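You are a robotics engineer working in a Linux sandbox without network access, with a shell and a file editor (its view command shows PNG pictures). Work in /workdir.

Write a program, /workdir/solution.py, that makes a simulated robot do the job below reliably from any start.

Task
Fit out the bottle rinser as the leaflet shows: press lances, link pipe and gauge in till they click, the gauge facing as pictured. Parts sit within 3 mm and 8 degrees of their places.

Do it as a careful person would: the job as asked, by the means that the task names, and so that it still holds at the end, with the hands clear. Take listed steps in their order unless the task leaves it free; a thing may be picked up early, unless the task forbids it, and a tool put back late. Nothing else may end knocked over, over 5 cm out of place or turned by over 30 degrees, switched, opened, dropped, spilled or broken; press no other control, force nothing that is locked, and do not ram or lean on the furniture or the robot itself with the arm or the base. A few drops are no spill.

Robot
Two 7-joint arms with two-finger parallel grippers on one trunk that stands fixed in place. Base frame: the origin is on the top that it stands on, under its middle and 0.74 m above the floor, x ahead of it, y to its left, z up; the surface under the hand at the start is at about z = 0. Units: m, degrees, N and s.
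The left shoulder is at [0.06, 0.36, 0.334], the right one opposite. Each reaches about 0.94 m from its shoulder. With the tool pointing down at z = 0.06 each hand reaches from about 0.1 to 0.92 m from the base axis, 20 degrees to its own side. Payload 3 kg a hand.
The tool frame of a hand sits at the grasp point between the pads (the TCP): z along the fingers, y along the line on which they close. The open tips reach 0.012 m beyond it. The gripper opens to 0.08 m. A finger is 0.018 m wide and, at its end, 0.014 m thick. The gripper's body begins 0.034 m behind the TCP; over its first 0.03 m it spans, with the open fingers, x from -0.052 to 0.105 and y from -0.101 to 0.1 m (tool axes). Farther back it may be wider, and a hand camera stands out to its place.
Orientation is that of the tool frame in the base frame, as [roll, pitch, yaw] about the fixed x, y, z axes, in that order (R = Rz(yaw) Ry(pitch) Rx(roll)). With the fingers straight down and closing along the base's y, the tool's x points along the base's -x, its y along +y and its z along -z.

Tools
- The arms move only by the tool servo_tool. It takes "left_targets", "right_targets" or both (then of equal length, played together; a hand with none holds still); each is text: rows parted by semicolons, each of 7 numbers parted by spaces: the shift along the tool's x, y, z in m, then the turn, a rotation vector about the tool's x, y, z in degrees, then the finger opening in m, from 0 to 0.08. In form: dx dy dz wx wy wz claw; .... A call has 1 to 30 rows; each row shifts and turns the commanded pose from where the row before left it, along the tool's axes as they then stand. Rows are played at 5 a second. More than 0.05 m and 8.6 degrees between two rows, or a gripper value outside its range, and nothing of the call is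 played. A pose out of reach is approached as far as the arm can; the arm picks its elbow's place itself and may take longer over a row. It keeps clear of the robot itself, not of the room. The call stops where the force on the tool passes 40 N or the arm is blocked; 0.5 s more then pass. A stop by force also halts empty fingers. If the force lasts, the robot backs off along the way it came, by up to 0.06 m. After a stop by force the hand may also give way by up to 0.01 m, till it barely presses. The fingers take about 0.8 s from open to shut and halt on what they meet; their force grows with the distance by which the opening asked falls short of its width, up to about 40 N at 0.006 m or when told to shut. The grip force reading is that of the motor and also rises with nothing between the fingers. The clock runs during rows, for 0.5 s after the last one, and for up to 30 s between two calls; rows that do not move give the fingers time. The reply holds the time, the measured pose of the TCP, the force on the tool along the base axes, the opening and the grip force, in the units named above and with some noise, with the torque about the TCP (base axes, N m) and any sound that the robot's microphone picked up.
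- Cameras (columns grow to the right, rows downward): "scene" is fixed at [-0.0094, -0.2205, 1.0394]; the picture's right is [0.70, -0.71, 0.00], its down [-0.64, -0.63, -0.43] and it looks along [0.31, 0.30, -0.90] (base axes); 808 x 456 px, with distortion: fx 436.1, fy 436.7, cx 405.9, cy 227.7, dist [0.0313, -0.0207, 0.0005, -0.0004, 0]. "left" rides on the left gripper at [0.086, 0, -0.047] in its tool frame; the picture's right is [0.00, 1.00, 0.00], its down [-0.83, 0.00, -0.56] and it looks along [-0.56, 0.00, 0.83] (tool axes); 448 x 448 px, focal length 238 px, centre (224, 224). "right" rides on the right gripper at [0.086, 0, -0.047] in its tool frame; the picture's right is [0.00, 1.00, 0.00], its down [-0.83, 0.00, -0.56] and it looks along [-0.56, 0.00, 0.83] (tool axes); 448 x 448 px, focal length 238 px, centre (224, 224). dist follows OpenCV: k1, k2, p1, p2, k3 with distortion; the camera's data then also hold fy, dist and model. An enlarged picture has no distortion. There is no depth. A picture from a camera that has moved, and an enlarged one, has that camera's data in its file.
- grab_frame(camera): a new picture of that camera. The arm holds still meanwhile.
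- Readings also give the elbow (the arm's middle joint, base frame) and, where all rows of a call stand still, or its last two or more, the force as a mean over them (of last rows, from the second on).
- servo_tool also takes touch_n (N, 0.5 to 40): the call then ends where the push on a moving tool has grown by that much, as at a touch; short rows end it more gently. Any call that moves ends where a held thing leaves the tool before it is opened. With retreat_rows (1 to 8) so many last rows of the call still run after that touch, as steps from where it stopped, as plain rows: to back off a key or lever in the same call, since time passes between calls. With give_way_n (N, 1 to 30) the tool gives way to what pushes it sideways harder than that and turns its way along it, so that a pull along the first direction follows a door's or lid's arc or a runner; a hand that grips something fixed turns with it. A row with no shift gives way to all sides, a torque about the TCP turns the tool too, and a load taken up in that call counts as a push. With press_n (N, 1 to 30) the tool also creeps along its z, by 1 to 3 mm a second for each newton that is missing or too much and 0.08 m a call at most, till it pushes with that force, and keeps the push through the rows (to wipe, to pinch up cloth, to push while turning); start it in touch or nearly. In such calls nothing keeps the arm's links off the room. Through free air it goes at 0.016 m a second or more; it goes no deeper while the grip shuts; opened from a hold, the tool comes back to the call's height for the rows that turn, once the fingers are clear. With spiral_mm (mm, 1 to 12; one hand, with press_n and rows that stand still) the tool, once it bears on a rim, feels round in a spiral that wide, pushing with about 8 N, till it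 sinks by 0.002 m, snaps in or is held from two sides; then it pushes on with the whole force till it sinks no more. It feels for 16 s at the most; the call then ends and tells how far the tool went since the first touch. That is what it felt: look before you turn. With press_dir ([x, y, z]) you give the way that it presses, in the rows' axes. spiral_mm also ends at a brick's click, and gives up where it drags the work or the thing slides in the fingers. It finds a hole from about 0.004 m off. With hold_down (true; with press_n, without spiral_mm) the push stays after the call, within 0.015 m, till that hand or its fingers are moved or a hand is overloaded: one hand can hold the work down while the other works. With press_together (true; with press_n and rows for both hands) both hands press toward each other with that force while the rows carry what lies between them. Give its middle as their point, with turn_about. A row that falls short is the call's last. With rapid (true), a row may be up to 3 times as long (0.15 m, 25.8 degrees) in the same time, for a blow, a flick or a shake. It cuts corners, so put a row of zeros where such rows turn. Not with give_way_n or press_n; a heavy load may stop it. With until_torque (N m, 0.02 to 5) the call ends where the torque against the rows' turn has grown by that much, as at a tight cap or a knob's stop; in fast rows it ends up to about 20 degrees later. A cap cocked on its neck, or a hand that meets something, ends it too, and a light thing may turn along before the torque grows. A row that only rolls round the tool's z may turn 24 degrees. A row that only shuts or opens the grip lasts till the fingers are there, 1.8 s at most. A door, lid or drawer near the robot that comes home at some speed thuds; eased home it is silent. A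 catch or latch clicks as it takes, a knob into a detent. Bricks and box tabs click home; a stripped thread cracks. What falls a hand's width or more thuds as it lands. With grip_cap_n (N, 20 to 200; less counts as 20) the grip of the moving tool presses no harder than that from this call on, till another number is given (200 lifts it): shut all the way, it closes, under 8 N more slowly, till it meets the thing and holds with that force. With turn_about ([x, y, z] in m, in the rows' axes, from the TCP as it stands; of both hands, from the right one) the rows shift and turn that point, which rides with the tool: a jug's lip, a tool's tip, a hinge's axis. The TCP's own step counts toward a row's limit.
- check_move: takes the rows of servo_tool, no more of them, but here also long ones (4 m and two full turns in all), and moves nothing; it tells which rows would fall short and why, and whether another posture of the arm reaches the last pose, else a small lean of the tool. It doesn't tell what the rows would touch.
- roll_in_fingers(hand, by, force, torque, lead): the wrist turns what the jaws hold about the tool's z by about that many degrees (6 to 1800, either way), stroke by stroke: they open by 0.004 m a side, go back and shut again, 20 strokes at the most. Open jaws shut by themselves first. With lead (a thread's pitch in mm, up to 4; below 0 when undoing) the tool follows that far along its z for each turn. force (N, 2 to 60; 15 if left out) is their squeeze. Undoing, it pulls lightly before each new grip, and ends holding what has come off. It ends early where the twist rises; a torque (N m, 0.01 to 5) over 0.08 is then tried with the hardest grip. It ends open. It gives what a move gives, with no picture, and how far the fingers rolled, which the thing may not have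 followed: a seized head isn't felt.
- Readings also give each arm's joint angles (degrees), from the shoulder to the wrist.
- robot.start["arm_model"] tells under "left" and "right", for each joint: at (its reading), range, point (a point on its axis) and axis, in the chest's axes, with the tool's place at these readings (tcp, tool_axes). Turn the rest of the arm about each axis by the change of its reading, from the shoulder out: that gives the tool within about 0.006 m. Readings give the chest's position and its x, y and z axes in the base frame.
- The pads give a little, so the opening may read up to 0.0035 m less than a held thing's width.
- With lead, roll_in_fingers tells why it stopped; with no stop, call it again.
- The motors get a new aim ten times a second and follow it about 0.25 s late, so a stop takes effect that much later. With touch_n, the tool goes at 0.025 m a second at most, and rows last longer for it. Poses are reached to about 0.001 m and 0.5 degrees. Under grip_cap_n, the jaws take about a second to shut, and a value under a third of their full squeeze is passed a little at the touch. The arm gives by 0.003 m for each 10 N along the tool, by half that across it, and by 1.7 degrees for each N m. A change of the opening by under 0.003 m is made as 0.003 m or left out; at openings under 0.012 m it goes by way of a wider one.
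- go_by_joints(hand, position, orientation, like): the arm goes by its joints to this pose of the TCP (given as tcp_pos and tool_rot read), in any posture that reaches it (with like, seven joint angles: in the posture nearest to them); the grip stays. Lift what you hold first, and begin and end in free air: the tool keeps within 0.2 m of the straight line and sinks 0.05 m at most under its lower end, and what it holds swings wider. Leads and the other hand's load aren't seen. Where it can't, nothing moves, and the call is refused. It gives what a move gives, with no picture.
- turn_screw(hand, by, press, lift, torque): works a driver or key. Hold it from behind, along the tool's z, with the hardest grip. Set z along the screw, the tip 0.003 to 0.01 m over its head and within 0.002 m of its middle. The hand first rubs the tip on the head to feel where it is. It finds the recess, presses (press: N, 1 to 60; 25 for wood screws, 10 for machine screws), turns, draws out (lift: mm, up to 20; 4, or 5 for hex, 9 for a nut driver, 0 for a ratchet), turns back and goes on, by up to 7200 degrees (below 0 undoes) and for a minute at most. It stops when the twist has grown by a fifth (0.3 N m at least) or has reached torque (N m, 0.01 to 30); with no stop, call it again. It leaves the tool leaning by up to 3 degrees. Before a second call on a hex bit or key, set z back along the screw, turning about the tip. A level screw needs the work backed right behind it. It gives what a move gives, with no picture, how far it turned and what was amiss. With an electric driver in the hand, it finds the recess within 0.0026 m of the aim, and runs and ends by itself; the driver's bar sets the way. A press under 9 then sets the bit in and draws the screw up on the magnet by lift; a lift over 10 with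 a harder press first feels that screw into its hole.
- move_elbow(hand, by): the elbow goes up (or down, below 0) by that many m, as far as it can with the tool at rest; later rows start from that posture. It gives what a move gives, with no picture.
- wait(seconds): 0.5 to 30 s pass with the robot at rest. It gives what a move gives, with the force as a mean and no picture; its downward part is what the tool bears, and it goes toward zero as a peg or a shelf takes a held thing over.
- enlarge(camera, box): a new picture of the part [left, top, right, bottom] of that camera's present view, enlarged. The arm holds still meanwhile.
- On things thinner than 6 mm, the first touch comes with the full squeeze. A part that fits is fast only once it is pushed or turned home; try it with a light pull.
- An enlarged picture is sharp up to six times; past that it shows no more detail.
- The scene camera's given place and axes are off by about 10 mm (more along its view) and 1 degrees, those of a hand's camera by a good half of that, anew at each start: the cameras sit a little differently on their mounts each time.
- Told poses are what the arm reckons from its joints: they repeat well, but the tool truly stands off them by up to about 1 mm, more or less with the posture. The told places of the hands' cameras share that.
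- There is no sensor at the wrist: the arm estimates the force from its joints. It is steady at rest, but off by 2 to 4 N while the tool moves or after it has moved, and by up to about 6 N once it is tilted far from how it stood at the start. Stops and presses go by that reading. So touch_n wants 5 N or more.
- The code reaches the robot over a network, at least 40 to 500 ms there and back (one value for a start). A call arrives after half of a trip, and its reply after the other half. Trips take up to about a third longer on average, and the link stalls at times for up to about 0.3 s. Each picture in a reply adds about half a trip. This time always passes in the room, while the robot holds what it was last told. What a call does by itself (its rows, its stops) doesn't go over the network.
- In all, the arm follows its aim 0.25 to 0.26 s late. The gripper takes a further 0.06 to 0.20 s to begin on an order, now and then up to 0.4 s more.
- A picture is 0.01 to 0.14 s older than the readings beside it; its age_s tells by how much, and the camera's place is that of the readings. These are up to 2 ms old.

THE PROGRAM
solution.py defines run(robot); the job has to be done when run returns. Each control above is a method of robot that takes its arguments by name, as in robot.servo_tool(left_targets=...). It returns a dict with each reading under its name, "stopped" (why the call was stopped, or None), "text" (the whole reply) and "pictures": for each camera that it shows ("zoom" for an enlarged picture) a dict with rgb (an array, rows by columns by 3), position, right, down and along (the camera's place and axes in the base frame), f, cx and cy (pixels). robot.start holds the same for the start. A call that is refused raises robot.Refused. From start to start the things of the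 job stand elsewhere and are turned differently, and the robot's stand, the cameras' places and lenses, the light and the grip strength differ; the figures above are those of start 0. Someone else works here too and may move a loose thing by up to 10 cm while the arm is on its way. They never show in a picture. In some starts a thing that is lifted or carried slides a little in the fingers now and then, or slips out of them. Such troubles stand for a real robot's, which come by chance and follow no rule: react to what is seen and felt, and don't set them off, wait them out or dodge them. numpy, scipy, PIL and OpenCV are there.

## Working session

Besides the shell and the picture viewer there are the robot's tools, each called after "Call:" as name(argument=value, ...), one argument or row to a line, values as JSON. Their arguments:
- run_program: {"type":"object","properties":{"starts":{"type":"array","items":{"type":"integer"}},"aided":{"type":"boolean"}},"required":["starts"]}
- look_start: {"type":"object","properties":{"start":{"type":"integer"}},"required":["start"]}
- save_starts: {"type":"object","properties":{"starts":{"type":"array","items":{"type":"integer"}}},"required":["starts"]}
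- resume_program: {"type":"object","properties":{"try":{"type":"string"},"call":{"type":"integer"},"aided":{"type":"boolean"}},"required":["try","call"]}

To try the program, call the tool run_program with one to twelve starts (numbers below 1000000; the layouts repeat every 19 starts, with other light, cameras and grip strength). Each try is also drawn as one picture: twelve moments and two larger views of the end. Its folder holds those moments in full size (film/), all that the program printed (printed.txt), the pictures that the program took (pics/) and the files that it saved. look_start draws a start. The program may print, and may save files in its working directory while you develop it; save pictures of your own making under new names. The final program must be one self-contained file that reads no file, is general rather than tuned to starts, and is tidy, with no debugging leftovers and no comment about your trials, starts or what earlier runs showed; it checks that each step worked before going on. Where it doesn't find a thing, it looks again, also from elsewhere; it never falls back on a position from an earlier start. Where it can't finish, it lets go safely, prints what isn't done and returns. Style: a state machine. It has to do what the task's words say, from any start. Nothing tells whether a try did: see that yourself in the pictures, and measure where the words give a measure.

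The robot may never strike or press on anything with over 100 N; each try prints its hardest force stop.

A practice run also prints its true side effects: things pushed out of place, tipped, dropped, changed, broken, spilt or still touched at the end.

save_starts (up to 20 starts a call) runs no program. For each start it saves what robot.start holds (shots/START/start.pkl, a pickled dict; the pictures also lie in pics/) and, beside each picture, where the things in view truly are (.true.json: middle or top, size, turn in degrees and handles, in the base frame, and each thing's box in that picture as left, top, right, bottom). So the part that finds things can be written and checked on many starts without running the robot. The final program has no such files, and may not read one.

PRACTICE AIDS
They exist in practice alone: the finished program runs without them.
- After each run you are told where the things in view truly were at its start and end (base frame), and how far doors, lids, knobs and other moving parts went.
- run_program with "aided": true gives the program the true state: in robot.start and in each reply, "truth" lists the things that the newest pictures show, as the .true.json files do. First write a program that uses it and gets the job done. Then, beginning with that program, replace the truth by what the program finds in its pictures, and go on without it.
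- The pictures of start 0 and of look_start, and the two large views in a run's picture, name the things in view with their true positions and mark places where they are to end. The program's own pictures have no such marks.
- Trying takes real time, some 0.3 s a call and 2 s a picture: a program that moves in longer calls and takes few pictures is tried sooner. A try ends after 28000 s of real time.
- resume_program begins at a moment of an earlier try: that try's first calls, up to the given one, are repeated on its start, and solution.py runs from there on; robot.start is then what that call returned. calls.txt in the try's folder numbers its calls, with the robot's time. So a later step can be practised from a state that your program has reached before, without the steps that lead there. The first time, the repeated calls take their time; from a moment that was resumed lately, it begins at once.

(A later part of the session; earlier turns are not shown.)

```bash
cd /workdir && cat src/g_arm.py
```

```text
# ---------------------------------------------------------------- the arms

DOWN = axes(-EZ, -EX)
ROW, ROW_TURN = 0.045, 8.0
LINK_RADIUS = 0.075
TRAVEL_GAP = 12 * MM
STAND_OFF, LIFT, HOVER = 55 * MM, 70 * MM, 8 * MM


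class Arm:
    """One arm with its hand, its camera and the part that it holds."""

    def __init__(self, robot, name, readings, cell):
        self.robot, self.name, self.readings, self.cell = robot, name, readings, cell
        chest = pose(np.array(readings["chest axes"]).T, readings["chest position"])
        self.chain = Chain(readings["arm_model"][name], chest)
        self.shoulder = self.chain.points[1]
        self.rest = pose(DOWN, self.shoulder * [1, 0.97, 0] + [0.27, 0, 0.62])
        self.easy = self.chain.solve([self.rest], self.joints * [0, 1, 0, 1, 0, 1, 1])[0][0]
        self.mount = NOMINAL_MOUNT.copy()
        self.focal, self.frame_size = readings["pictures"][name]["f"], len(readings["pictures"][name]["rgb"])
        self.opening = FULL_OPENING
        self.other = self.part = self.hold = self.grasp = self.way_out = None
        self.snaps, self.setbacks, self.chance = 0, [], np.random.default_rng(0)

    @property
    def tool(self):
        R = Rotation.from_euler("xyz", self.readings[self.name + "_tool_rot"], degrees=True).as_matrix()
        return pose(R, self.readings[self.name + "_tcp_pos"])

    @property
    def joints(self):
        return np.array(self.readings[self.name + "_joint angles"], float)

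    @property
    def width(self):
        return self.readings[self.name + "_gripper_width"]

    def call(self, control, **arguments):
        try:
            reply = getattr(self.robot, control)(**arguments)
        except self.robot.Refused as refusal:
            raise Trouble(f"{control} was refused: {refusal}") from refusal
        self.readings.update(reply)
        self.snaps += sum(str(reply.get("heard")).count(sound) for sound in ("snap", "click"))
        return reply

    # ---- clearance

    def bodies(self):
        """The arm, the hand and its load as obstacles."""
        links = Shape(Tube(self.chain.spine(self.joints[None])[0] / MM, LINK_RADIUS / MM, ""), step=50 * MM)
        load = [(self.part.kind.shape, self.tool @ self.hold)] if self.part else []
        return [(links, pose()), (hand_shape(self.width), self.tool)] + load

    def columns(self):
        return [(COLUMN, pose(p=arm.shoulder * [1, 1, 0])) for arm in (self, self.other)]

    def link_gaps(self, postures, obstacles):
        """For each posture, the least distance of the forearm and wrist to the obstacles."""
        spine = self.chain.spine(postures)
        balls = np.concatenate([np.linspace(spine[:, 1], spine[:, 2], 8), spine[None, :, 3]])
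        return np.min([shape.distance(local(M, balls)).min(0) for shape, M in obstacles], 0) - LINK_RADIUS

    def keeps_clear(self, tools, postures, obstacles):
        """Whether a way keeps its distance from the obstacles; near its ends it may be as close as they are."""
        gap = self.link_gaps(postures, obstacles)
        if gap.min() < min(gap[0] - MM, 0):
            return False
        tools = np.array(tools)
        run = np.r_[0, np.cumsum([d + 0.15 * np.radians(a) for d, a in map(apart, tools, tools[1:])])]
        bodies = [(hand_shape(self.width), np.eye(4))] + ([(self.part.kind.shape, self.hold)] if self.part else [])
        for (shape, M), (others, widening) in itertools.product(bodies, ((obstacles, 0.1), (self.columns(), 0))):
            gap = gaps(shape, tools @ M, others, TRAVEL_GAP)
            needed = np.minimum(gap[0] + widening * (run - 0.05).clip(0), gap[-1] + widening * (run[-1] - run - 0.05).clip(0))
            if gap[-1] < 0 or np.any(gap < needed.clip(None, TRAVEL_GAP) - MM):
                return False
        return True

    # ---- finding a way

    def line(self, q, start, legs):
        """The poses and postures along straight legs, or None if the arm can't follow them."""
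        tools = [start]
        for goal, long_way in legs:
            tools += sweep(tools[-1], goal, ROW / 3, ROW_TURN / 2, long_way)
        postures = self.chain.follow(q, tools)
        return None if postures is None else (tools, postures)

    def landing(self, poses):
        """An easy posture at the first pose from which the arm goes on through the others, or None."""
        deepest = poses[:2][-1]
        (q,), (room,) = self.chain.solve([deepest], self.easy)
        back = room > 0 and self.line(q, deepest, [(poses[0], False)])
        return back[1][-1] if back and self.line(q, deepest, [(M, False) for M in poses[2:]]) else None

    def straight_ways(self, goal, then, room):
        """Ways up, across and down that leave the joints so much room at the goal, lowest first."""
        lowest = min(self.tool[2, 3], goal[2, 3])
        for rise, long_way in itertools.product((0, 0.04, 0.08, 0.13, 0.2), (False, True)):
            legs = [(raised(self.tool, lowest + rise), False), (raised(goal, lowest + rise), long_way), (goal, False)]
            way = self.line(self.joints, self.tool, legs)
            onward = way and self.line(way[1][-1], goal, [(M, False) for M in then])
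            if onward and self.chain.margin(onward[1]).min() >= room:
                yield legs, *way

    def swinging_ways(self, goal, landing, detours):
        """Ways up, then by the joints, directly or through a posture chosen by chance, and down."""
        ups, downs = ([way for height in (0.22, 0.3, 0.4, 0.15, 0) if (way := self.line(q, M, [(raised(M, height), False)]))]
                      for q, M in ((self.joints, self.tool), (landing, goal)))
        for k in range(len(ups) + detours if ups and downs else 0):
            up, down = ups[k % len(ups)], downs[k % len(downs)]
            stops = np.array([up[1][-1], down[1][-1]])
            if k >= len(ups):
                via = (stops.sum(0) + self.easy) / 3 + self.chance.normal(0, 20, 7)
                stops = np.insert(stops, 1, via.clip(self.chain.low + 8, self.chain.high - 8), 0)
            swing = np.vstack([np.linspace(a, b, 30) for a, b in zip(stops, stops[1:])])
            legs = [(up[0][-1], False), *zip(self.chain.forward(stops[1:-1])[0], stops[1:-1]),
                    (down[0][-1], stops[-1]), (goal, False)]
            yield legs, [*up[0], *self.chain.forward(swing)[0], *down[0][::-1]], np.vstack([up[1], swing, down[1][::-1]])

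    def shortcoming(self, legs):
        """Why the robot says that the arm would fall short on these straight legs, if it does."""
        path = [self.tool]
        for goal, long_way in legs:
            path += sweep(path[-1], goal, 0.15, 45, long_way)
        reply = self.call("check_move", **{self.name + "_targets": "; ".join(self.rows(path[1:]))})
        return reply.get(self.name + " hand would fall short", "")

    def route(self, goal, then=(), detours=8):
        """A clear way to the goal from which the arm can go on straight through the poses then.

        It is a list of legs (pose, how), where how is a posture for a move by joints, or else
        tells whether the hand spins the long way round. None if there is no way."""
        obstacles = self.cell.ground() + self.cell.obstacles() + self.other.bodies()
        landing, last = self.landing([goal, *then]), [(M, False) for M in then[:1]]
        if then and "no clear posture" in self.shortcoming([(goal, False)] + last):
            return None
        room = 0 if landing is None else min(10, self.chain.margin(landing) - 5)
        for legs, *way in self.straight_ways(goal, then, room):
            if self.keeps_clear(*way, obstacles) and not self.shortcoming(legs + last):
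                return legs
        for legs, *way in () if landing is None else self.swinging_ways(goal, landing, detours):
            if self.keeps_clear(*way, obstacles):
                return legs
        return None

    # ---- moving

    def rows(self, path):
        steps = [twist(inverse(A) @ B) for A, B in zip([self.tool] + path, path)]
        return [" ".join(f"{v:.5f}" for v in (*step[:3], *np.degrees(step[3:]), self.opening)) for step in steps]

    def play(self, path, **options):
        """Servos through the poses; tells why it stopped, if it did."""
        rows = self.rows(path)
        for first in range(0, len(rows), 30):
            reply = self.call("servo_tool", **{self.name + "_targets": "; ".join(rows[first:first + 30])}, **options)
            if reply["stopped"]:
                return reply["stopped"]
        return None

    def stand(self, rows, **options):
        return self.play([self.tool] * rows, **options)

    def drive(self, legs):
        """Goes along the legs of a route."""
        for by_joints, group in itertools.groupby(legs, lambda leg: np.ndim(leg[1]) > 0):
            path = [self.tool]
            for goal, how in group:
                if by_joints:
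                    orientation = Rotation.from_matrix(goal[:3, :3]).as_euler("xyz", degrees=True)
                    stopped = self.call("go_by_joints", hand=self.name, position=goal[:3, 3].tolist(),
                                        orientation=orientation.tolist(), like=how.tolist())["stopped"]
                elif how or not np.allclose(goal, path[-1], atol=2 * MM):
                    path += sweep(path[-1], goal, ROW, ROW_TURN, how) + [goal]
            if not by_joints:
                stopped = self.play(path[1:] + path[-1:]) if path[1:] else None
            if stopped:
                raise Trouble(f"the {self.name} arm {stopped}")
        distance, turned = apart(self.tool, legs[-1][0])
        if distance > 15 * MM or turned > 5:
            raise Trouble(f"the {self.name} arm fell short of its goal")

    def go(self, goal, then=(), detours=8):
        """Goes to the goal if there is a clear way; tells whether there was."""
        legs = self.route(goal, then, detours)
        if legs:
            self.drive(legs)
        return bool(legs)

    def straight(self, goal):
        self.drive([(goal, False)])

    def settle(self, goal):
        """Takes up the last millimetres to a near pose."""
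        for _ in range(2):
            distance, turned = apart(self.tool, goal)
            if distance < 0.6 * MM and turned < 0.5:
                return
            if stopped := self.play(sweep(self.tool, goal, ROW / 2, ROW_TURN / 2) + [goal] * 2):
                raise Trouble(f"the {self.name} arm {stopped}")
        if apart(self.tool, goal)[0] > 3 * MM:
            raise Trouble(f"the {self.name} arm fell short of its goal")

    def feel(self, goal, force=8, pace=4 * MM):
        """Goes slowly toward a pose; tells whether a touch ended the move."""
        return bool(self.play(sweep(self.tool, goal, pace, 1) + [goal], touch_n=force))

    def fingers(self, opening, **options):
        self.opening = min(opening, FULL_OPENING)
        self.stand(2, **options)

    def park(self):
        """Goes high up on its own side, out of the other arm's way, and eases its posture."""
        if apart(self.tool, self.rest)[0] > 20 * MM and not self.go(self.rest, detours=200):
            raise Trouble(f"the {self.name} arm has no clear way up")
        if np.abs(self.joints - self.easy).max() > 15:
            self.drive([(self.rest, self.easy)])

    # ---- gripping

    @property
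    def grips(self):
        return abs(self.width - self.grasp.width) < 4.5 * MM

    def take(self, part, M, grasp, tool):
        """Comes in along the fingers and grips the part that is at M."""
        self.grasp, self.way_out = grasp, backed(tool, STAND_OFF)
        self.settle(self.way_out)
        if self.feel(tool):
            raise Trouble(f"the {self.name} hand touched something on its way to the {part.kind.name}")
        self.settle(tool)
        self.fingers(0, grip_cap_n=part.kind.grip)
        if not self.grips:
            raise Trouble(f"the {self.name} hand missed the {part.kind.name}")
        self.part, self.hold, self.way_out = part, inverse(self.tool) @ M, None
        self.hold[1, 3] -= (self.hold @ grasp.tool)[1, 3]

    def leave(self):
        """Goes back out of a narrow place."""
        way_out, self.way_out = self.way_out, None
        if way_out is not None:
            self.straight(way_out)

    def let_go(self):
        self.part, self.way_out = None, backed(self.tool, STAND_OFF)
        self.fingers(self.grasp.opening)
        self.leave()

    def press(self, force, rows=10, **options):
        """Pushes straight down."""
        return self.stand(rows, press_n=force, press_dir=(-self.tool[2, :3]).tolist(), **options)

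    # ---- looking

    def viewpoint(self, target, distance, heading, lean):
        """The tool pose whose camera looks at the target, leaning from straight down toward the heading."""
        R = turn(EZ, heading) @ turn(EY, -lean) @ axes(-EZ, EY)
        return pose(R, target - distance * R[:, 2]) @ inverse(self.mount)

    def look(self, target=None, radius=None):
        """A picture: the whole view, or the part of it around a point, enlarged."""
        if target is None:
            picture = self.call("grab_frame", camera=self.name)["pictures"][self.name]
        else:
            x, y, depth = local(self.tool @ self.mount, target)
            size, scale = self.frame_size, self.focal / max(depth, MM)
            half = np.clip(radius * scale, size / 12 + 1, size / 2)
            u, v = np.clip(np.array([x, y]) * scale + size / 2, half, size - half)
            box = [round(side) for side in (u - half, v - half, u + half, v + half)]
            picture = self.call("enlarge", camera=self.name, box=box)["pictures"]["zoom"]
        blockers = [(hand_shape(self.width, camera=False), self.tool, MM),
                    (hand_shape(self.other.width), self.other.tool, MM)]
        return View(picture, self.tool, self.mount, blockers)
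```

```bash
cd /workdir && cat src/i_plan.py src/h_find.py
```

```text
# ---------------------------------------------------------------- planning

STEEPEST = 50
LEAST_GAP, AMPLE_GAP, GROUND_GAP = 1.5 * MM, 10 * MM, 1.2 * MM
HANDOVER_COST, DETOUR_COST = 3, 12


@dataclass
class Pick:
    arm: Arm
    part: Part
    pose: np.ndarray
    grasp: Grasp

    @property
    def tool(self):
        return self.pose @ self.grasp.tool


def lean_of(tools):
    return angle(np.array(tools)[..., :3, 2], -EZ)


def finger_gaps(grasp, tools, obstacles):
    """How far the hand, open or shut, stays from the obstacles at each pose."""
    return np.minimum(*(gaps(hand_shape(w), tools, obstacles, AMPLE_GAP) for w in (grasp.opening, grasp.width)))


def way_gap(grasp, tool, obstacles, rise=0.0):
    """How far the hand stays from the obstacles as it comes in open, and as it rises shut."""
    steps = np.array([0, 0.15, 0.3, 0.5, 0.75, 1])
    coming = gaps(hand_shape(grasp.opening), [backed(tool, s * STAND_OFF) for s in steps], obstacles, AMPLE_GAP)
    rising = gaps(hand_shape(grasp.width), [shifted(tool, s * rise * EZ) for s in steps], obstacles, AMPLE_GAP)
    return min(coming.min(), rising.min())


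def gap_cost(gap):
    return np.where(gap < LEAST_GAP, np.inf, ((AMPLE_GAP - gap) / (5 * MM)) ** 2)


def reach_cost(arm, tools):
    """How awkward each pose is for the arm; infinite where it is out of reach."""
    tools = np.array(tools)
    postures, room = arm.chain.solve(tools, arm.easy)
    cost = np.maximum(0, 15 - room) / 5 + np.abs(postures[:, 6] - arm.joints[6]) / 360 + postures[:, 1].clip(0) / 90
    for M in arm.setbacks:
        turned = Rotation.from_matrix(tools[:, :3, :3] @ M[:3, :3].T).magnitude()
        cost += 2 * np.exp(-np.sum((tools[:, :3, 3] - M[:3, 3]) ** 2, 1) / 0.08 ** 2 - (turned / 0.35) ** 2)
    wrist_gap = np.linalg.norm(arm.chain.spine(postures)[:, 2:] - arm.other.shoulder, axis=2).min(1)
    return np.where((room < 4) | (wrist_gap < 0.19), np.inf, cost)


def ranked(costs, things):
    return [(costs[k], things[k]) for k in np.argsort(costs) if np.isfinite(costs[k])]


class Planner:
    """Chooses hands, grasps and meeting places that the arms reach and that keep clear of everything."""

    def __init__(self, cell, arms):
        self.cell, self.arms = cell, arms

    def obstacles(self, but=None):
        return self.cell.obstacles(but) + self.arms[0].columns()

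    def placings(self, arm, step, grasp, hold):
        """The tool poses that seat the held part, with their costs, best first."""
        kind, obstacles = STEPS[step][0], self.obstacles()
        tools = [seat @ inverse(hold) for seat in kind.alike(self.cell.seat(step))]
        if not grasp.final or lean_of(tools[0]) > STEEPEST:
            return
        costs = gap_cost(finger_gaps(grasp, tools, obstacles)) + reach_cost(arm, tools)
        for cost, tool in ranked(costs, tools):
            if way_gap(grasp, tool, obstacles, kind.travel + HOVER) >= LEAST_GAP:
                yield cost, tool

    def finishing(self, step):
        """A function that tells what it costs an arm to do the step with a grasp."""
        @functools.cache
        def cost(arm, grasp):
            return next(self.placings(arm, step, grasp, inverse(grasp.tool)), (np.inf,))[0]
        return cost

    @staticmethod
    def takings(giver, kind, held, hold, finishing):
        """The final grasps, with the part's pose in the giver's hand, by which the other hand can take over."""
        finals = [grasp for grasp in kind.grasps if grasp.final]
        for grasp in sorted(finals, key=lambda g: g.cost + finishing(giver.other, g)):
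            if np.isinf(finishing(giver.other, grasp)):
                return
            for M in kind.alike(hold):
                tool = M @ grasp.tool
                if (tool[2, 2] < 0.15 and way_gap(grasp, tool, [(hand_shape(held.width), pose())]) > 4 * MM
                        and way_gap(held, pose(), [(hand_shape(grasp.width), tool)]) > 4 * MM):
                    yield grasp, M

    def fits_between_fingers(self, pick):
        """What it costs to come near enough to the things round a part; infinite if the hand would touch."""
        hand, shut = hand_shape(pick.grasp.opening), hand_shape(pick.grasp.width + 4 * MM)
        if (gaps(hand, [pick.tool], self.cell.ground(), GROUND_GAP)[0] < GROUND_GAP
                or gaps(shut, [pick.grasp.tool], [(pick.part.kind.shape, pose())], MM)[0] < MM):
            return np.inf
        return gap_cost(way_gap(pick.grasp, pick.tool, self.obstacles(pick.part), LIFT))

    def adjusted(self, pick):
        """The tool pose for a pick whose part was seen anew, or None if the hand no longer fits there."""
        for back in np.arange(0, 2.1, 0.5) * MM:
            tool = backed(pick.tool, back)
            if gaps(hand_shape(pick.grasp.opening), [tool], self.cell.ground(), GROUND_GAP)[0] >= GROUND_GAP:
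                return tool if way_gap(pick.grasp, tool, self.obstacles(pick.part), LIFT) > MM else None
        return None

    def picks(self, step):
        """The ways to pick up a part for a step, best first."""
        kind, queue, finishing, order = STEPS[step][0], [], self.finishing(step), itertools.count()

        @functools.cache
        def sequel(arm, grasp):
            if np.isfinite(finishing(arm, grasp)):
                return finishing(arm, grasp)
            taking = next(self.takings(arm, kind, grasp, inverse(grasp.tool), finishing), None)
            return HANDOVER_COST if taking else DETOUR_COST

        for part in (part for part in self.cell.loose if part.kind is kind):
            ways = [(M, g) for M in kind.alike(part.pose) for g in kind.grasps if lean_of(M @ g.tool) <= STEEPEST]
            tools = [M @ g.tool for M, g in ways]
            for arm in self.arms if ways else ():
                costs = reach_cost(arm, tools) + lean_of(tools) / 30
                costs += [g.cost for _, g in ways]
                for cost, (M, g) in ranked(costs, ways):
                    least = cost + HANDOVER_COST * (not g.final)
                    heapq.heappush(queue, (least, next(order), cost, Pick(arm, part, M, g)))
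        while queue:
            _, _, cost, pick = heapq.heappop(queue)
            if cost is None:
                yield pick
            elif np.isfinite(cost := cost + self.fits_between_fingers(pick)):
                heapq.heappush(queue, (cost + sequel(pick.arm, pick.grasp), next(order), None, pick))

    def meetings(self, giver, taker_tool):
        """Poses of the giver's tool where the other hand reaches taker_tool, given in the giver's frame."""
        pair = pose(axes(EZ + taker_tool[:3, 2] + 0.01 * EX, EZ - taker_tool[:3, 2]))
        facing = axes(-EZ, giver.other.shoulder - giver.shoulder)
        obstacles, pan = self.cell.ground() + self.obstacles(), self.cell.pan[:3, 3]
        for height in (0.2, 0.26, 0.33):
            places = list(itertools.product((0.27, 0.33, 0.4), (-0.12, 0, 0.12), (0, -40, 40), (0, -30, 30), (0, -20, 20)))
            tools = np.array([pose(turn(EZ, yaw) @ turn(EY, pitch) @ turn(EX, roll) @ facing, (x, y, height))
                              for x, y, pitch, yaw, roll in places]) @ inverse(pair)
            costs = reach_cost(giver, tools) + reach_cost(giver.other, tools @ taker_tool)
            costs += [abs(pitch) / 60 + abs(yaw) / 40 + abs(roll) / 30 - 5 * min(0.12, np.hypot(x - pan[0], y - pan[1]))
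                      for x, y, pitch, yaw, roll in places]
            for _, tool in ranked(costs, tools)[:12]:
                if gaps(hand_shape(FULL_OPENING), [tool, tool @ taker_tool], obstacles, 15 * MM).min() >= 15 * MM:
                    yield tool

    def free_places(self, arm):
        """Tool poses that put the held part down on a free piece of the board."""
        kind, obstacles = arm.part.kind, self.obstacles()
        spots = place(self.cell.board, grid(range(-100, 61, 20), range(-240, 241, 20)))
        free = np.min([shape.distance(local(M, spots + 0.015 * EZ)) for shape, M in obstacles], 0)
        spots = spots[np.argsort(-free)[:12]]
        for R in [*kind.lies, (arm.tool @ arm.hold)[:3, :3]]:
            turned = [M for yawed in headings(R, pace=30) for M in kind.alike(pose(yawed))
                      if lean_of(M @ inverse(arm.hold)) <= STEEPEST + 15]
            turned.sort(key=lambda M: round(lean_of(M @ inverse(arm.hold))))
            foot = R @ kind.shape.middle * [1, 1, 0] + (kind.shape.points @ R[2]).min() * EZ
            parts = [pose(M[:3, :3], spot - M[:3, :3] @ kind.shape.middle * [1, 1, 0] - foot[2] * EZ)
                     for M in turned[:12] for spot in spots]
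            tools = [M @ inverse(arm.hold) for M in parts]
            costs = reach_cost(arm, tools) + reach_cost(arm.other, tools).clip(0, 2) if tools else []
            for _, (M, tool) in ranked(costs, list(zip(parts, tools))):
                if (gaps(kind.shape, [M], obstacles, AMPLE_GAP)[0] > 5 * MM
                        and way_gap(arm.grasp, tool, obstacles, LIFT) > 5 * MM):
                    yield tool


# ---------------------------------------------------------------- finding things

COARSE_TO_FINE, FINE = (5, 3.5, 2.5, 1.5, 1, 0.7), (2, 1.5, 1, 0.7)
LIKELY, SURE = 0.45, 0.62


def ray(view, pixel, heights):
    """The points at these heights that appear at a pixel."""
    eye, way = view.camera[:3, 3], view.camera[:3, :3] @ np.r_[(pixel - view.centre) / view.f, 1]
    return eye + np.outer((np.array(heights) - eye[2]) / min(way[2], -0.1), way)


def blobs(view, colour, smallest):
    """The middles of the patches of a colour, largest first; smallest is an area on the table."""
    _, _, stats, middles = cv2.connectedComponentsWithStats(np.uint8(view.tints[colour] > 0.5))
    area = stats[:, cv2.CC_STAT_AREA] * (view.camera[2, 3] / view.f) ** 2
    return [middles[k] for k in np.argsort(-area) if k and area[k] > smallest]


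def coloured_spots(kind, views):
    """Where the patches of a kind's colour are, from two views."""
    heights = np.arange(0, 0.14, 2 * MM)
    for view, second in (views, views[::-1]):
        partners = np.reshape(blobs(second, kind.colour, kind.patch), (-1, 2))
        for pixel in blobs(view, kind.colour, kind.patch):
            points = ray(view, pixel, heights)
            miss = np.linalg.norm(second.project(points)[0][:, None] - partners, axis=2).min(1, initial=99)
            yield points[miss.argmin()] if miss.min() < 6 else ray(view, pixel, [0.02])[0]


def round_spots(kind, views, middle, rests):
    """Where the outline of a kind shows in the views around a point, best first."""
    shifts, spots = grid(*[np.arange(-48, 49, 4)] * 2), []
    for tile, R in itertools.product(grid(range(-250, 251, 100), range(-400, 401, 100)), rests):
        M = pose(R, middle * [1, 1, 0] + tile + 0.025 * EZ - R @ kind.mark * MM)
        score = np.mean([agreement(view, kind.shape, M, shifts, 3 * MM) for view in views], 0).reshape(25, 25)
        peaks = np.flatnonzero((score == cv2.dilate(score, np.ones((9, 9)))) & (score > 0.3))
        spots += [(score.flat[k], place(M, np.array(kind.mark) * MM) + shifts[k]) for k in peaks]
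    return sorted(spots, key=lambda spot: -spot[0])


def dial_shows(M, views):
    """Above 0 if the views show the gauge's dial on the side where the pose has it, below 0 if on the other."""
    evidence = 0.0
    for view, side in itertools.product(views, (-1, 1)):
        face = place(M, (circle(24)[:, [0, 2, 1]] * 15 + [0, 11.5 * side, 34]) * MM)
        facing = side * M[:3, 1] @ unit(view.camera[:3, 3] - face.mean(0))
        u, v = view.project(face[view.shows(face)])[0].astype(int).T
        evidence += side * max(0, facing - 0.15) * np.sum(view.tints["dial"][v, u] - view.tints["black"][v, u]) / 24
    return evidence


def righted(kind, M, views):
    """The pose, turned round if it is a gauge whose dial shows on the other side."""
    return M @ pose(turn(EZ, 180)) if kind is GAUGE and dial_shows(M, views) < -0.03 else M


def recognise(kind, point, views, others=(), span=12):
    """The pose of a thing whose mark lies within span (mm) of a point, and how well it fits the views."""
    steps = np.linspace(-span, span, 9)
    shifts, trials = grid(steps, steps, steps[::2]), []
    for R in kind.rests:
        M = pose(R, point - R @ kind.mark * MM)
        score = sum(agreement(view, kind.shape, M, shifts, span / 5 * MM) for view in views)
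        trials.append((score.max(), shifted(M, shifts[score.argmax()])))
    trials.sort(key=lambda trial: -trial[0])
    fits = [fit(kind.shape, M, views, COARSE_TO_FINE, others) for _, M in trials[:5]]
    return fit(kind.shape, righted(kind, max(fits, key=lambda found: found[1])[0], views), views, FINE, others)


def refit(shape, M, views, others, millimetres, degrees, frame=None):
    """Fits a shape that is expected at M, give or take so much along and about the frame's axes."""
    frame = pose(p=place(M, shape.middle)) if frame is None else frame
    prior = M, frame, tolerances(millimetres * np.ones(3), degrees * np.ones(3))
    return max((fit(shape, M, views, reaches, others, prior) for reaches in (FINE, COARSE_TO_FINE)),
               key=lambda found: found[1])


def locate_in_hand(shape, expected, view):
    """The pose of a part between the fingers, where it may have slid or swung from the expected one."""
    def merit(found):
        distance, turned = apart(expected, found[0])
        return found[1] - 5 * distance - 0.003 * turned

    fits = [refit(shape, expected, [view], (), (2, 0.5, 2), (3, 3, 2), view.tool)]
    if fits[0][1] < 0.72:
        shifts, trials = grid(range(-15, 16, 3), (0,), range(-15, 16, 3)) @ view.tool[:3, :3].T, []
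        for swing, roll in itertools.product(range(-42, 43, 6), (0, -10, 10)):
            M = view.tool @ pose(turn(EY, swing) @ turn(EX, roll)) @ inverse(view.tool) @ expected
            score = agreement(view, shape, M, shifts, 1.5 * MM)
            trials.append((shifted(M, shifts[score.argmax()]), score.max()))
        fits += [refit(shape, M, [view], (), (4, 0.7, 4), (6, 6, 3), view.tool)
                 for M, _ in sorted(trials, key=merit)[-6:]]
    return max(fits, key=merit)


def candidates(kind, views, cell, barred, thorough):
    """Parts of a kind that the wide views seem to show, best first."""
    if kind.colour in VIVID:
        spots = coloured_spots(kind, views)
    else:
        rests = kind.rests[::3] if thorough else kind.rests[:1]
        spots = [point for _, point in round_spots(kind, views, cell.board[:3, 3], rests)]
    tried, found = [], []
    for point in spots:
        if (np.all(np.abs(local(cell.board, point)[:2]) < (0.3, 0.48)) and len(tried) < cell.missing(kind) + 4
                and all(np.linalg.norm(point - other) > 0.025 for other in tried)
                and all(shape.distance(local(M, point)) > 5 * MM for shape, M in barred)):
            tried.append(point)
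            found.append(recognise(kind, point, views, cell.things(), 12 if kind.colour in VIVID else 16))
    found.sort(key=lambda one: -one[1])
    return [Part(kind, M) for M, score in found[:cell.missing(kind) + 1] if score > LIKELY]


def survey(arm, cell, side, heading, thorough):
    """Looks over the board from two places; forgets the parts that are gone and finds the missing ones."""
    views = []
    for ahead, distance, lean in ((0.07, 0.46, 25), (0.1, 0.42, 0), (0.12, 0.42, 22), (0.12, 0.36, 8), (0.04, 0.4, -12)):
        if len(views) < 2 and arm.go(arm.viewpoint(place(cell.board, (ahead, side, 0)), distance, heading, lean)):
            views.append(arm.look())
    if len(views) < 2:
        return
    for part in list(cell.loose):
        seeing = [view for view in views if view.shows(part.middle[None], cell.things(part))[0]]
        if seeing and fit(*part.body, seeing, FINE, cell.things(part))[1] < LIKELY:
            cell.loose.remove(part)
    barred = cell.things() + arm.columns() + [(TRUNK, pose()), (LEAFLET[0], cell.board @ LEAFLET[1] @ pose(p=0.02 * EX))]
    parts = [part for kind in KINDS if cell.missing(kind) for part in candidates(kind, views, cell, barred, thorough)]
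    closer = [[arm.look(part.middle, 0.07) for part in parts] for view in views[::-1] if parts and arm.go(view.tool)]
    found = [(part.kind, *recognise(part.kind, place(part.pose, np.array(part.kind.mark) * MM), pair, cell.things(), 6))
             for part, pair in zip(parts, zip(*closer))]
    for kind, M, score in sorted(found, key=lambda one: -one[2]):
        if score > SURE and cell.missing(kind) and gaps(kind.shape, [M], cell.things(), MM)[0] > -4 * MM:
            cell.loose.append(Part(kind, kind.levelled(M)))
    cell.surveyed = True


def locate_sockets(M, view):
    """The pose of the pan, looked for within 2 cm of M, and how well it fits the view."""
    shifts, trials = grid(*[np.arange(-21, 22, 1.5)] * 2), []
    for z in range(-20, 21, 4):
        level = shifted(M, z * MM * EZ)
        score = agreement(view, SOCKETS, level, shifts, MM)
        trials.append((score.max(), shifted(level, shifts[score.argmax()])))
    trials.sort(key=lambda trial: -trial[0])
    return max((fit(SOCKETS, M, [view], (3, 2) + FINE) for _, M in trials[:2]), key=lambda found: found[1])


def fit_mounts(sightings, pan):
    """Finds how the cameras sit on the hands from (arm, tool pose, pan in the camera's frame) triples.
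    Corrects the arms' mounts and gives the pan's pose."""
    arms = list(dict.fromkeys(arm for arm, _, _ in sightings))

    def unpack(x):
        return pan @ small(x[:6]), {arm: NOMINAL_MOUNT @ small(v) for arm, v in zip(arms, x[6:].reshape(-1, 6))}

    def misfits(x):
        M, mounts = unpack(x)
        return np.array([twist(inverse(M) @ tool @ mounts[arm] @ seen) for arm, tool, seen in sightings])

    def residuals(x):
        M = unpack(x)[0]
        return np.r_[(misfits(x) / tolerances([0.5] * 3, (0.4, 0.4, 0.2))).ravel(),
                     (x[6:].reshape(-1, 6) / tolerances([8] * 3, [1] * 3)).ravel(),
                     (M[2, 3] - SOCKET_HEIGHT) / (0.5 * MM), M[:2, 2] / np.radians(0.15)]

    x = least_squares(residuals, np.zeros(6 + 6 * len(arms)), loss="soft_l1", x_scale=MM).x
    M, mounts = unpack(x)
    for arm in arms:
        arm.mount[:] = mounts[arm]
    return M
```

```bash
cd /workdir && cat src/j_job.py
```

```text
# ---------------------------------------------------------------- the job

State = enum.Enum("State", "WITHDRAW FIND_PAN CALIBRATE CHOOSE SEARCH APPROACH PICK_UP CARRY PRESENT TAKE_OVER "
                           "SET_DOWN ALIGN INSERT PRESS RELEASE VERIFY INSPECT RECOVER GIVE_UP END")
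MOST_TROUBLES, MOST_STATES = 12, 120
SLID = 5 * MM


class Job:
    """The state machine. Each state is a method of the same name that returns the next state."""

    def __init__(self, robot):
        self.cell, readings = Cell(), dict(robot.start)
        self.arms = left, right = [Arm(robot, name, readings, self.cell) for name in HANDS]
        left.other, right.other = right, left
        self.planner = Planner(self.cell, self.arms)
        self.arm = right
        self.calibrated = self.searched = False
        self.step = self.pick = self.taking = self.goal = None

    def run(self, state=State.WITHDRAW):
        troubles, states = collections.Counter(), collections.Counter()
        while state is not State.END:
            states[self.step] += 1
            if troubles[self.step] > MOST_TROUBLES or states[self.step] > MOST_STATES:
                state = State.GIVE_UP
            try:
                state = getattr(self, state.name.lower())()
            except Trouble as trouble:
                print(f"{state.name.lower()}: {trouble}")
                troubles[self.step] += 1
                state = State.RECOVER

    @property
    def kind(self):
        return STEPS[self.step][0]

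    def use(self, arm):
        """Makes this the working arm, with the other one out of its way."""
        self.arm = arm
        arm.other.park()

    # ---- getting ready

    def withdraw(self):
        for arm in self.arms:
            arm.park()
        return State.FIND_PAN

    def find_pan(self):
        arm, cell, best = self.arm, self.cell, (None, LIKELY)
        for side, lean in itertools.product((0, -0.2, 0.2), (0, 25)):
            if best[1] < SURE and arm.go(arm.viewpoint(np.array([0.36, side, 0]), 0.45, 0, lean)):
                view = arm.look()
                for pixel in blobs(view, PAN.colour, PAN.patch)[:4]:
                    point = ray(view, pixel, [SOCKET_HEIGHT + PAN.mark[2] * MM])[0]
                    closer = [arm.look(point, 0.2)]
                    M, _ = recognise(PAN, point, closer, span=16)
                    best = max(best, fit(PAN.shape, M, closer, FINE, cell.fitted(pan=M)), key=lambda found: found[1])
                    if best[1] > SURE:
                        break
        if best[0] is None:
            raise Trouble("the pan isn't in sight")
        cell.set_pan(best[0])
        if self.calibrated:
            return State.CHOOSE
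        cell.board = cell.pan @ BOARD_UNDER_PAN
        return State.CALIBRATE

    def calibrate(self):
        """Shows the sockets to each camera from several sides, which tells how it sits on its hand."""
        cell, sightings = self.cell, []
        for arm in (self.arm, self.arm.other):
            self.use(arm)
            inward, count = -np.sign(arm.shoulder[1]), 0
            for heading, lean in ((0, 0), (0, 34), (70, 34), (130, 30), (-70, 25), (35, 20), (100, 15), (-35, 30)):
                if count < 5 and arm.go(arm.viewpoint(cell.pan[:3, 3], 0.22, inward * heading, lean), detours=0):
                    view = arm.look(cell.pan[:3, 3], 0.11)
                    M, score = locate_sockets(cell.pan, view)
                    if score > 0.68:
                        sightings.append((arm, view.tool, inverse(view.camera) @ M))
                        cell.pan, count = fit_mounts(sightings, cell.pan), count + 1
            if count < 3:
                raise Trouble(f"the {arm.name} camera doesn't find the sockets")
        cell.board, self.calibrated = cell.pan @ BOARD_UNDER_PAN, True
        return State.CHOOSE

    def choose(self):
        self.step = min(set(range(len(STEPS))) - self.cell.done, default=None)
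        if self.arm.part:
            return State.CARRY
        if self.step is None:
            return State.INSPECT
        if self.searched and any(part.kind is self.kind for part in self.cell.loose):
            return State.APPROACH
        return State.SEARCH

    def search(self):
        """Surveys the board, and then looks from further places as long as a part is missing."""
        for k, (side, heading) in enumerate(((0, 0), (-0.2, 0), (0.2, 0), (0, 40), (0, -40), (-0.2, -50), (0.2, 50))):
            if side or heading:
                self.use(self.arms[0] if side > 0 or heading < 0 and not side else self.arms[1])
            survey(self.arm, self.cell, side, heading, thorough=k > 0)
            if not any(self.cell.missing(kind) for kind in KINDS):
                break
        if not any(part.kind is self.kind for part in self.cell.loose):
            raise Trouble(f"no {self.kind.name} is in sight")
        self.searched = True
        return State.APPROACH

    # ---- fetching a part

    def approach(self):
        for self.pick in itertools.islice(self.planner.picks(self.step), 30):
            tool = self.pick.tool
            self.use(self.pick.arm)
            self.arm.fingers(self.pick.grasp.opening)
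            if self.arm.go(backed(tool, STAND_OFF), then=[tool, shifted(tool, LIFT * EZ)]):
                return State.PICK_UP
        self.cell.loose = [part for part in self.cell.loose if part.kind is not self.kind]
        raise Trouble(f"no hand gets at the {self.kind.name}")

    def pick_up(self):
        arm, pick, part, kind = self.arm, self.pick, self.pick.part, self.kind
        view = arm.look(part.middle, kind.shape.radius + 12 * MM)
        M, score = refit(kind.shape, pick.pose, [view], self.cell.things(part), 1.5, 1.5)
        if score < SURE or righted(kind, M, [view]) is not M:
            self.cell.loose.remove(part)
            raise Trouble(f"the {kind.name} isn't where it was")
        part.pose = pick.pose = kind.levelled(M)
        tool = self.planner.adjusted(pick)
        if tool is None:
            arm.setbacks.append(pick.tool)
            return State.APPROACH
        arm.take(part, pick.pose, pick.grasp, tool)
        self.cell.loose.remove(part)
        arm.way_out = shifted(arm.tool, LIFT * EZ)
        arm.leave()
        return State.CARRY

    @staticmethod
    def examine(arm):
        """Sees how the part sits in the fingers; tells how far it has slid, infinitely far if it doesn't show."""
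        kind, expected = arm.part.kind, arm.tool @ arm.hold
        if not arm.grips:
            raise Trouble(f"the {kind.name} has slipped out")
        view = arm.look(place(expected, kind.shape.middle), kind.shape.radius + 12 * MM)
        M, score = locate_in_hand(kind.shape, expected, view)
        if score < LIKELY:
            return np.inf
        arm.hold = inverse(arm.tool) @ M
        return np.linalg.norm(place(M, kind.shape.points) - place(expected, kind.shape.points), axis=1).max()

    def carry(self):
        arm = self.arm
        if np.isinf(self.examine(arm)) or arm.part.kind is not self.kind:
            return State.SET_DOWN
        for _, tool in itertools.islice(self.planner.placings(arm, self.step, arm.grasp, arm.hold), 8):
            if arm.go(shifted(tool, (self.kind.travel + HOVER) * EZ), then=[tool, backed(tool, STAND_OFF)]):
                return State.ALIGN
        return State.PRESENT

    def present(self):
        """Holds the part out to the other hand, and brings that one up to it."""
        giver, taker = self.arm, self.arm.other
        takings = self.planner.takings(giver, self.kind, giver.grasp, giver.hold, self.planner.finishing(self.step))
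        for grasp, M in itertools.islice(takings, 4):
            taker.park()
            taker.fingers(grasp.opening)
            for meeting in itertools.islice(self.planner.meetings(giver, M @ grasp.tool), 6):
                tool = meeting @ M @ grasp.tool
                if giver.go(meeting, [backed(meeting, STAND_OFF)]) and taker.go(backed(tool, STAND_OFF), [tool]):
                    self.taking = grasp, inverse(giver.hold) @ M
                    return State.TAKE_OVER
        return State.SET_DOWN

    def take_over(self):
        giver, taker, (grasp, spin), shape = self.arm, self.arm.other, self.taking, self.kind.shape
        if self.examine(giver) > SLID:
            return State.CARRY
        M = giver.tool @ giver.hold @ spin
        view = taker.look(place(M, shape.middle), shape.radius + 12 * MM)
        M, score = refit(shape, M, [view], (), 1.5, 1.5)
        if score < LIKELY:
            raise Trouble(f"the {taker.name} camera doesn't find the {self.kind.name}")
        taker.take(giver.part, M, grasp, M @ grasp.tool)
        self.arm = taker
        giver.let_go()
        giver.park()
        return State.CARRY

    def set_down(self):
        """Lays the part on a free piece of the board, to be picked up in a better way."""
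        arm, part = self.arm, self.arm.part
        self.use(arm)
        for tool in itertools.islice(self.planner.free_places(arm), 20):
            if arm.go(shifted(tool, 20 * MM * EZ), then=[tool, backed(tool, STAND_OFF)]):
                arm.feel(shifted(tool, -4 * MM * EZ), force=6)
                part.pose = arm.tool @ arm.hold
                self.cell.loose.append(part)
                arm.let_go()
                return State.CHOOSE
        raise Trouble(f"there is no place to put the {part.kind.name} down")

    # ---- fitting a part

    def sight_pan(self, view, others=()):
        """The pan's pose as this view shows it, or None; follows the pan if it has slid."""
        cell = self.cell
        pan, score = refit(SOCKETS, cell.pan, [view], cell.fitted() + list(others), 1.5, 0.4)
        if score < LIKELY:
            return None
        if np.linalg.norm(pan[:2, 3] - cell.pan[:2, 3]) > 1.5 * MM:
            cell.set_pan(pan)
        return pan

    def align(self):
        """Sees the part and the sockets from the same place and sets the part right over its seat."""
        arm, kind = self.arm, self.kind
        if self.examine(arm) > SLID:
            return State.CARRY
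        held = arm.tool @ arm.hold
        view = arm.look(self.cell.seat(self.step)[:3, 3] + (0.6 * kind.travel + 15 * MM) * EZ, 75 * MM)
        pan = self.sight_pan(view, [(kind.shape, held)])
        if pan is None:
            print("The pan isn't where it was.")
            return State.FIND_PAN
        seat = min(kind.alike(pan @ STEPS[self.step][1]), key=lambda M: apart(M, held)[1])
        self.goal = seat @ inverse(arm.hold)
        arm.settle(shifted(self.goal, (kind.travel + HOVER) * EZ))
        return State.INSERT

    @property
    def is_in(self):
        return self.arm.tool[2, 3] - self.goal[2, 3] < 4 * MM

    def lower(self):
        """Lowers the part till it touches."""
        if not self.arm.feel(shifted(self.arm.tool, (self.goal[2, 3] - self.arm.tool[2, 3] - 6 * MM) * EZ), force=7):
            raise Trouble(f"the {self.kind.name} has passed its place")

    def insert(self):
        arm = self.arm
        arm.way_out, arm.snaps = arm.tool, 0
        self.lower()
        if not self.is_in:
            arm.press(14)
        if not self.is_in:
            arm.press(12, rows=3, spiral_mm=5)
        if not self.is_in:
            self.lower()
        if not (self.is_in and arm.grips):
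            raise Trouble(f"the {self.kind.name} doesn't go into its place")
        return State.PRESS if self.kind.clicks else State.RELEASE

    def press(self):
        arm = self.arm
        for force in (22, 30):
            if not arm.snaps:
                arm.press(force)
        if not arm.snaps:
            arm.feel(shifted(arm.tool, -14 * MM * EZ), force=38, pace=MM)
        if not arm.snaps and not arm.feel(shifted(self.goal, 8 * MM * EZ), force=6, pace=MM):
            raise Trouble(f"the {self.kind.name} doesn't click, and a light pull lifts it")
        return State.RELEASE

    def release(self):
        self.cell.done.add(self.step)
        self.arm.let_go()
        return State.VERIFY

    def seen_in_place(self, steps, view):
        """Those of the steps whose parts this view shows within 3 mm and 8 degrees of their places."""
        pan, seen = self.sight_pan(view), set()
        for step in () if pan is None else steps:
            kind, seat = STEPS[step][0], pan @ STEPS[step][1]
            M, score = refit(kind.shape, seat, [view], [(PAN.shape, pan)] + self.cell.fitted(step, pan), 2, 3)
            distance, turned = apart(M, seat)
            if score > LIKELY and distance < 3 * MM and turned < 8 and righted(kind, M, [view]) is M:
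                seen.add(step)
        return seen

    def confirm(self, steps):
        """Looks at the rinser from several sides till each of the steps is seen to be done; reopens the others."""
        arm, cell, open_steps = self.arm, self.cell, set(steps)
        inward = -np.sign(arm.shoulder[1])
        for heading, lean in ((0, 35), (60, 45), (0, 0), (120, 35), (-40, 35)):
            target = cell.pan[:3, 3] + 20 * MM * EZ
            if open_steps and arm.go(arm.viewpoint(target, 0.26, inward * heading, lean)):
                open_steps -= self.seen_in_place(open_steps, arm.look(target, 0.125))
        cell.done -= open_steps
        if open_steps:
            raise Trouble("not seen in place: " + ", ".join(STEPS[step][0].name for step in open_steps))

    def verify(self):
        middle = place(self.cell.seat(self.step), self.kind.shape.middle)
        if not self.seen_in_place([self.step], self.arm.look(middle, 75 * MM)):
            self.confirm([self.step])
        return State.CHOOSE

    # ---- ending

    def inspect(self):
        self.confirm(self.cell.done)
        for arm in self.arms:
            arm.park()
        print("The rinser is fitted out.")
        return State.END

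    def recover(self):
        """Frees the hands after a trouble, the empty one first."""
        for arm in sorted(self.arms, key=lambda a: a.part is not None):
            arm.setbacks.append(arm.tool)
            arm.stand(2)
            if arm.part and not arm.grips:
                arm.part = None
            if not arm.part and arm.grasp:
                arm.fingers(arm.grasp.opening)
            arm.leave()
        self.searched &= self.arm.part is not None
        self.use(self.arm)
        return State.CHOOSE if self.calibrated else State.FIND_PAN

    def give_up(self):
        """Puts down what is held, withdraws and tells what is left to do."""
        for arm in self.arms:
            with contextlib.suppress(Trouble):
                if arm.part:
                    self.arm = arm
                    self.set_down()
            with contextlib.suppress(Trouble):
                if arm.part:
                    arm.feel(shifted(arm.tool, -arm.tool[2, 3] * EZ), force=6)
                    arm.let_go()
            with contextlib.suppress(Trouble):
                arm.park()
        left = collections.Counter(kind.name for step, (kind, _) in enumerate(STEPS) if step not in self.cell.done)
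        print("Not fitted: " + (", ".join(f"{count} x {name}" for name, count in left.items()) or "nothing") + ".")
        return State.END


def run(robot):
    Job(robot).run()
```

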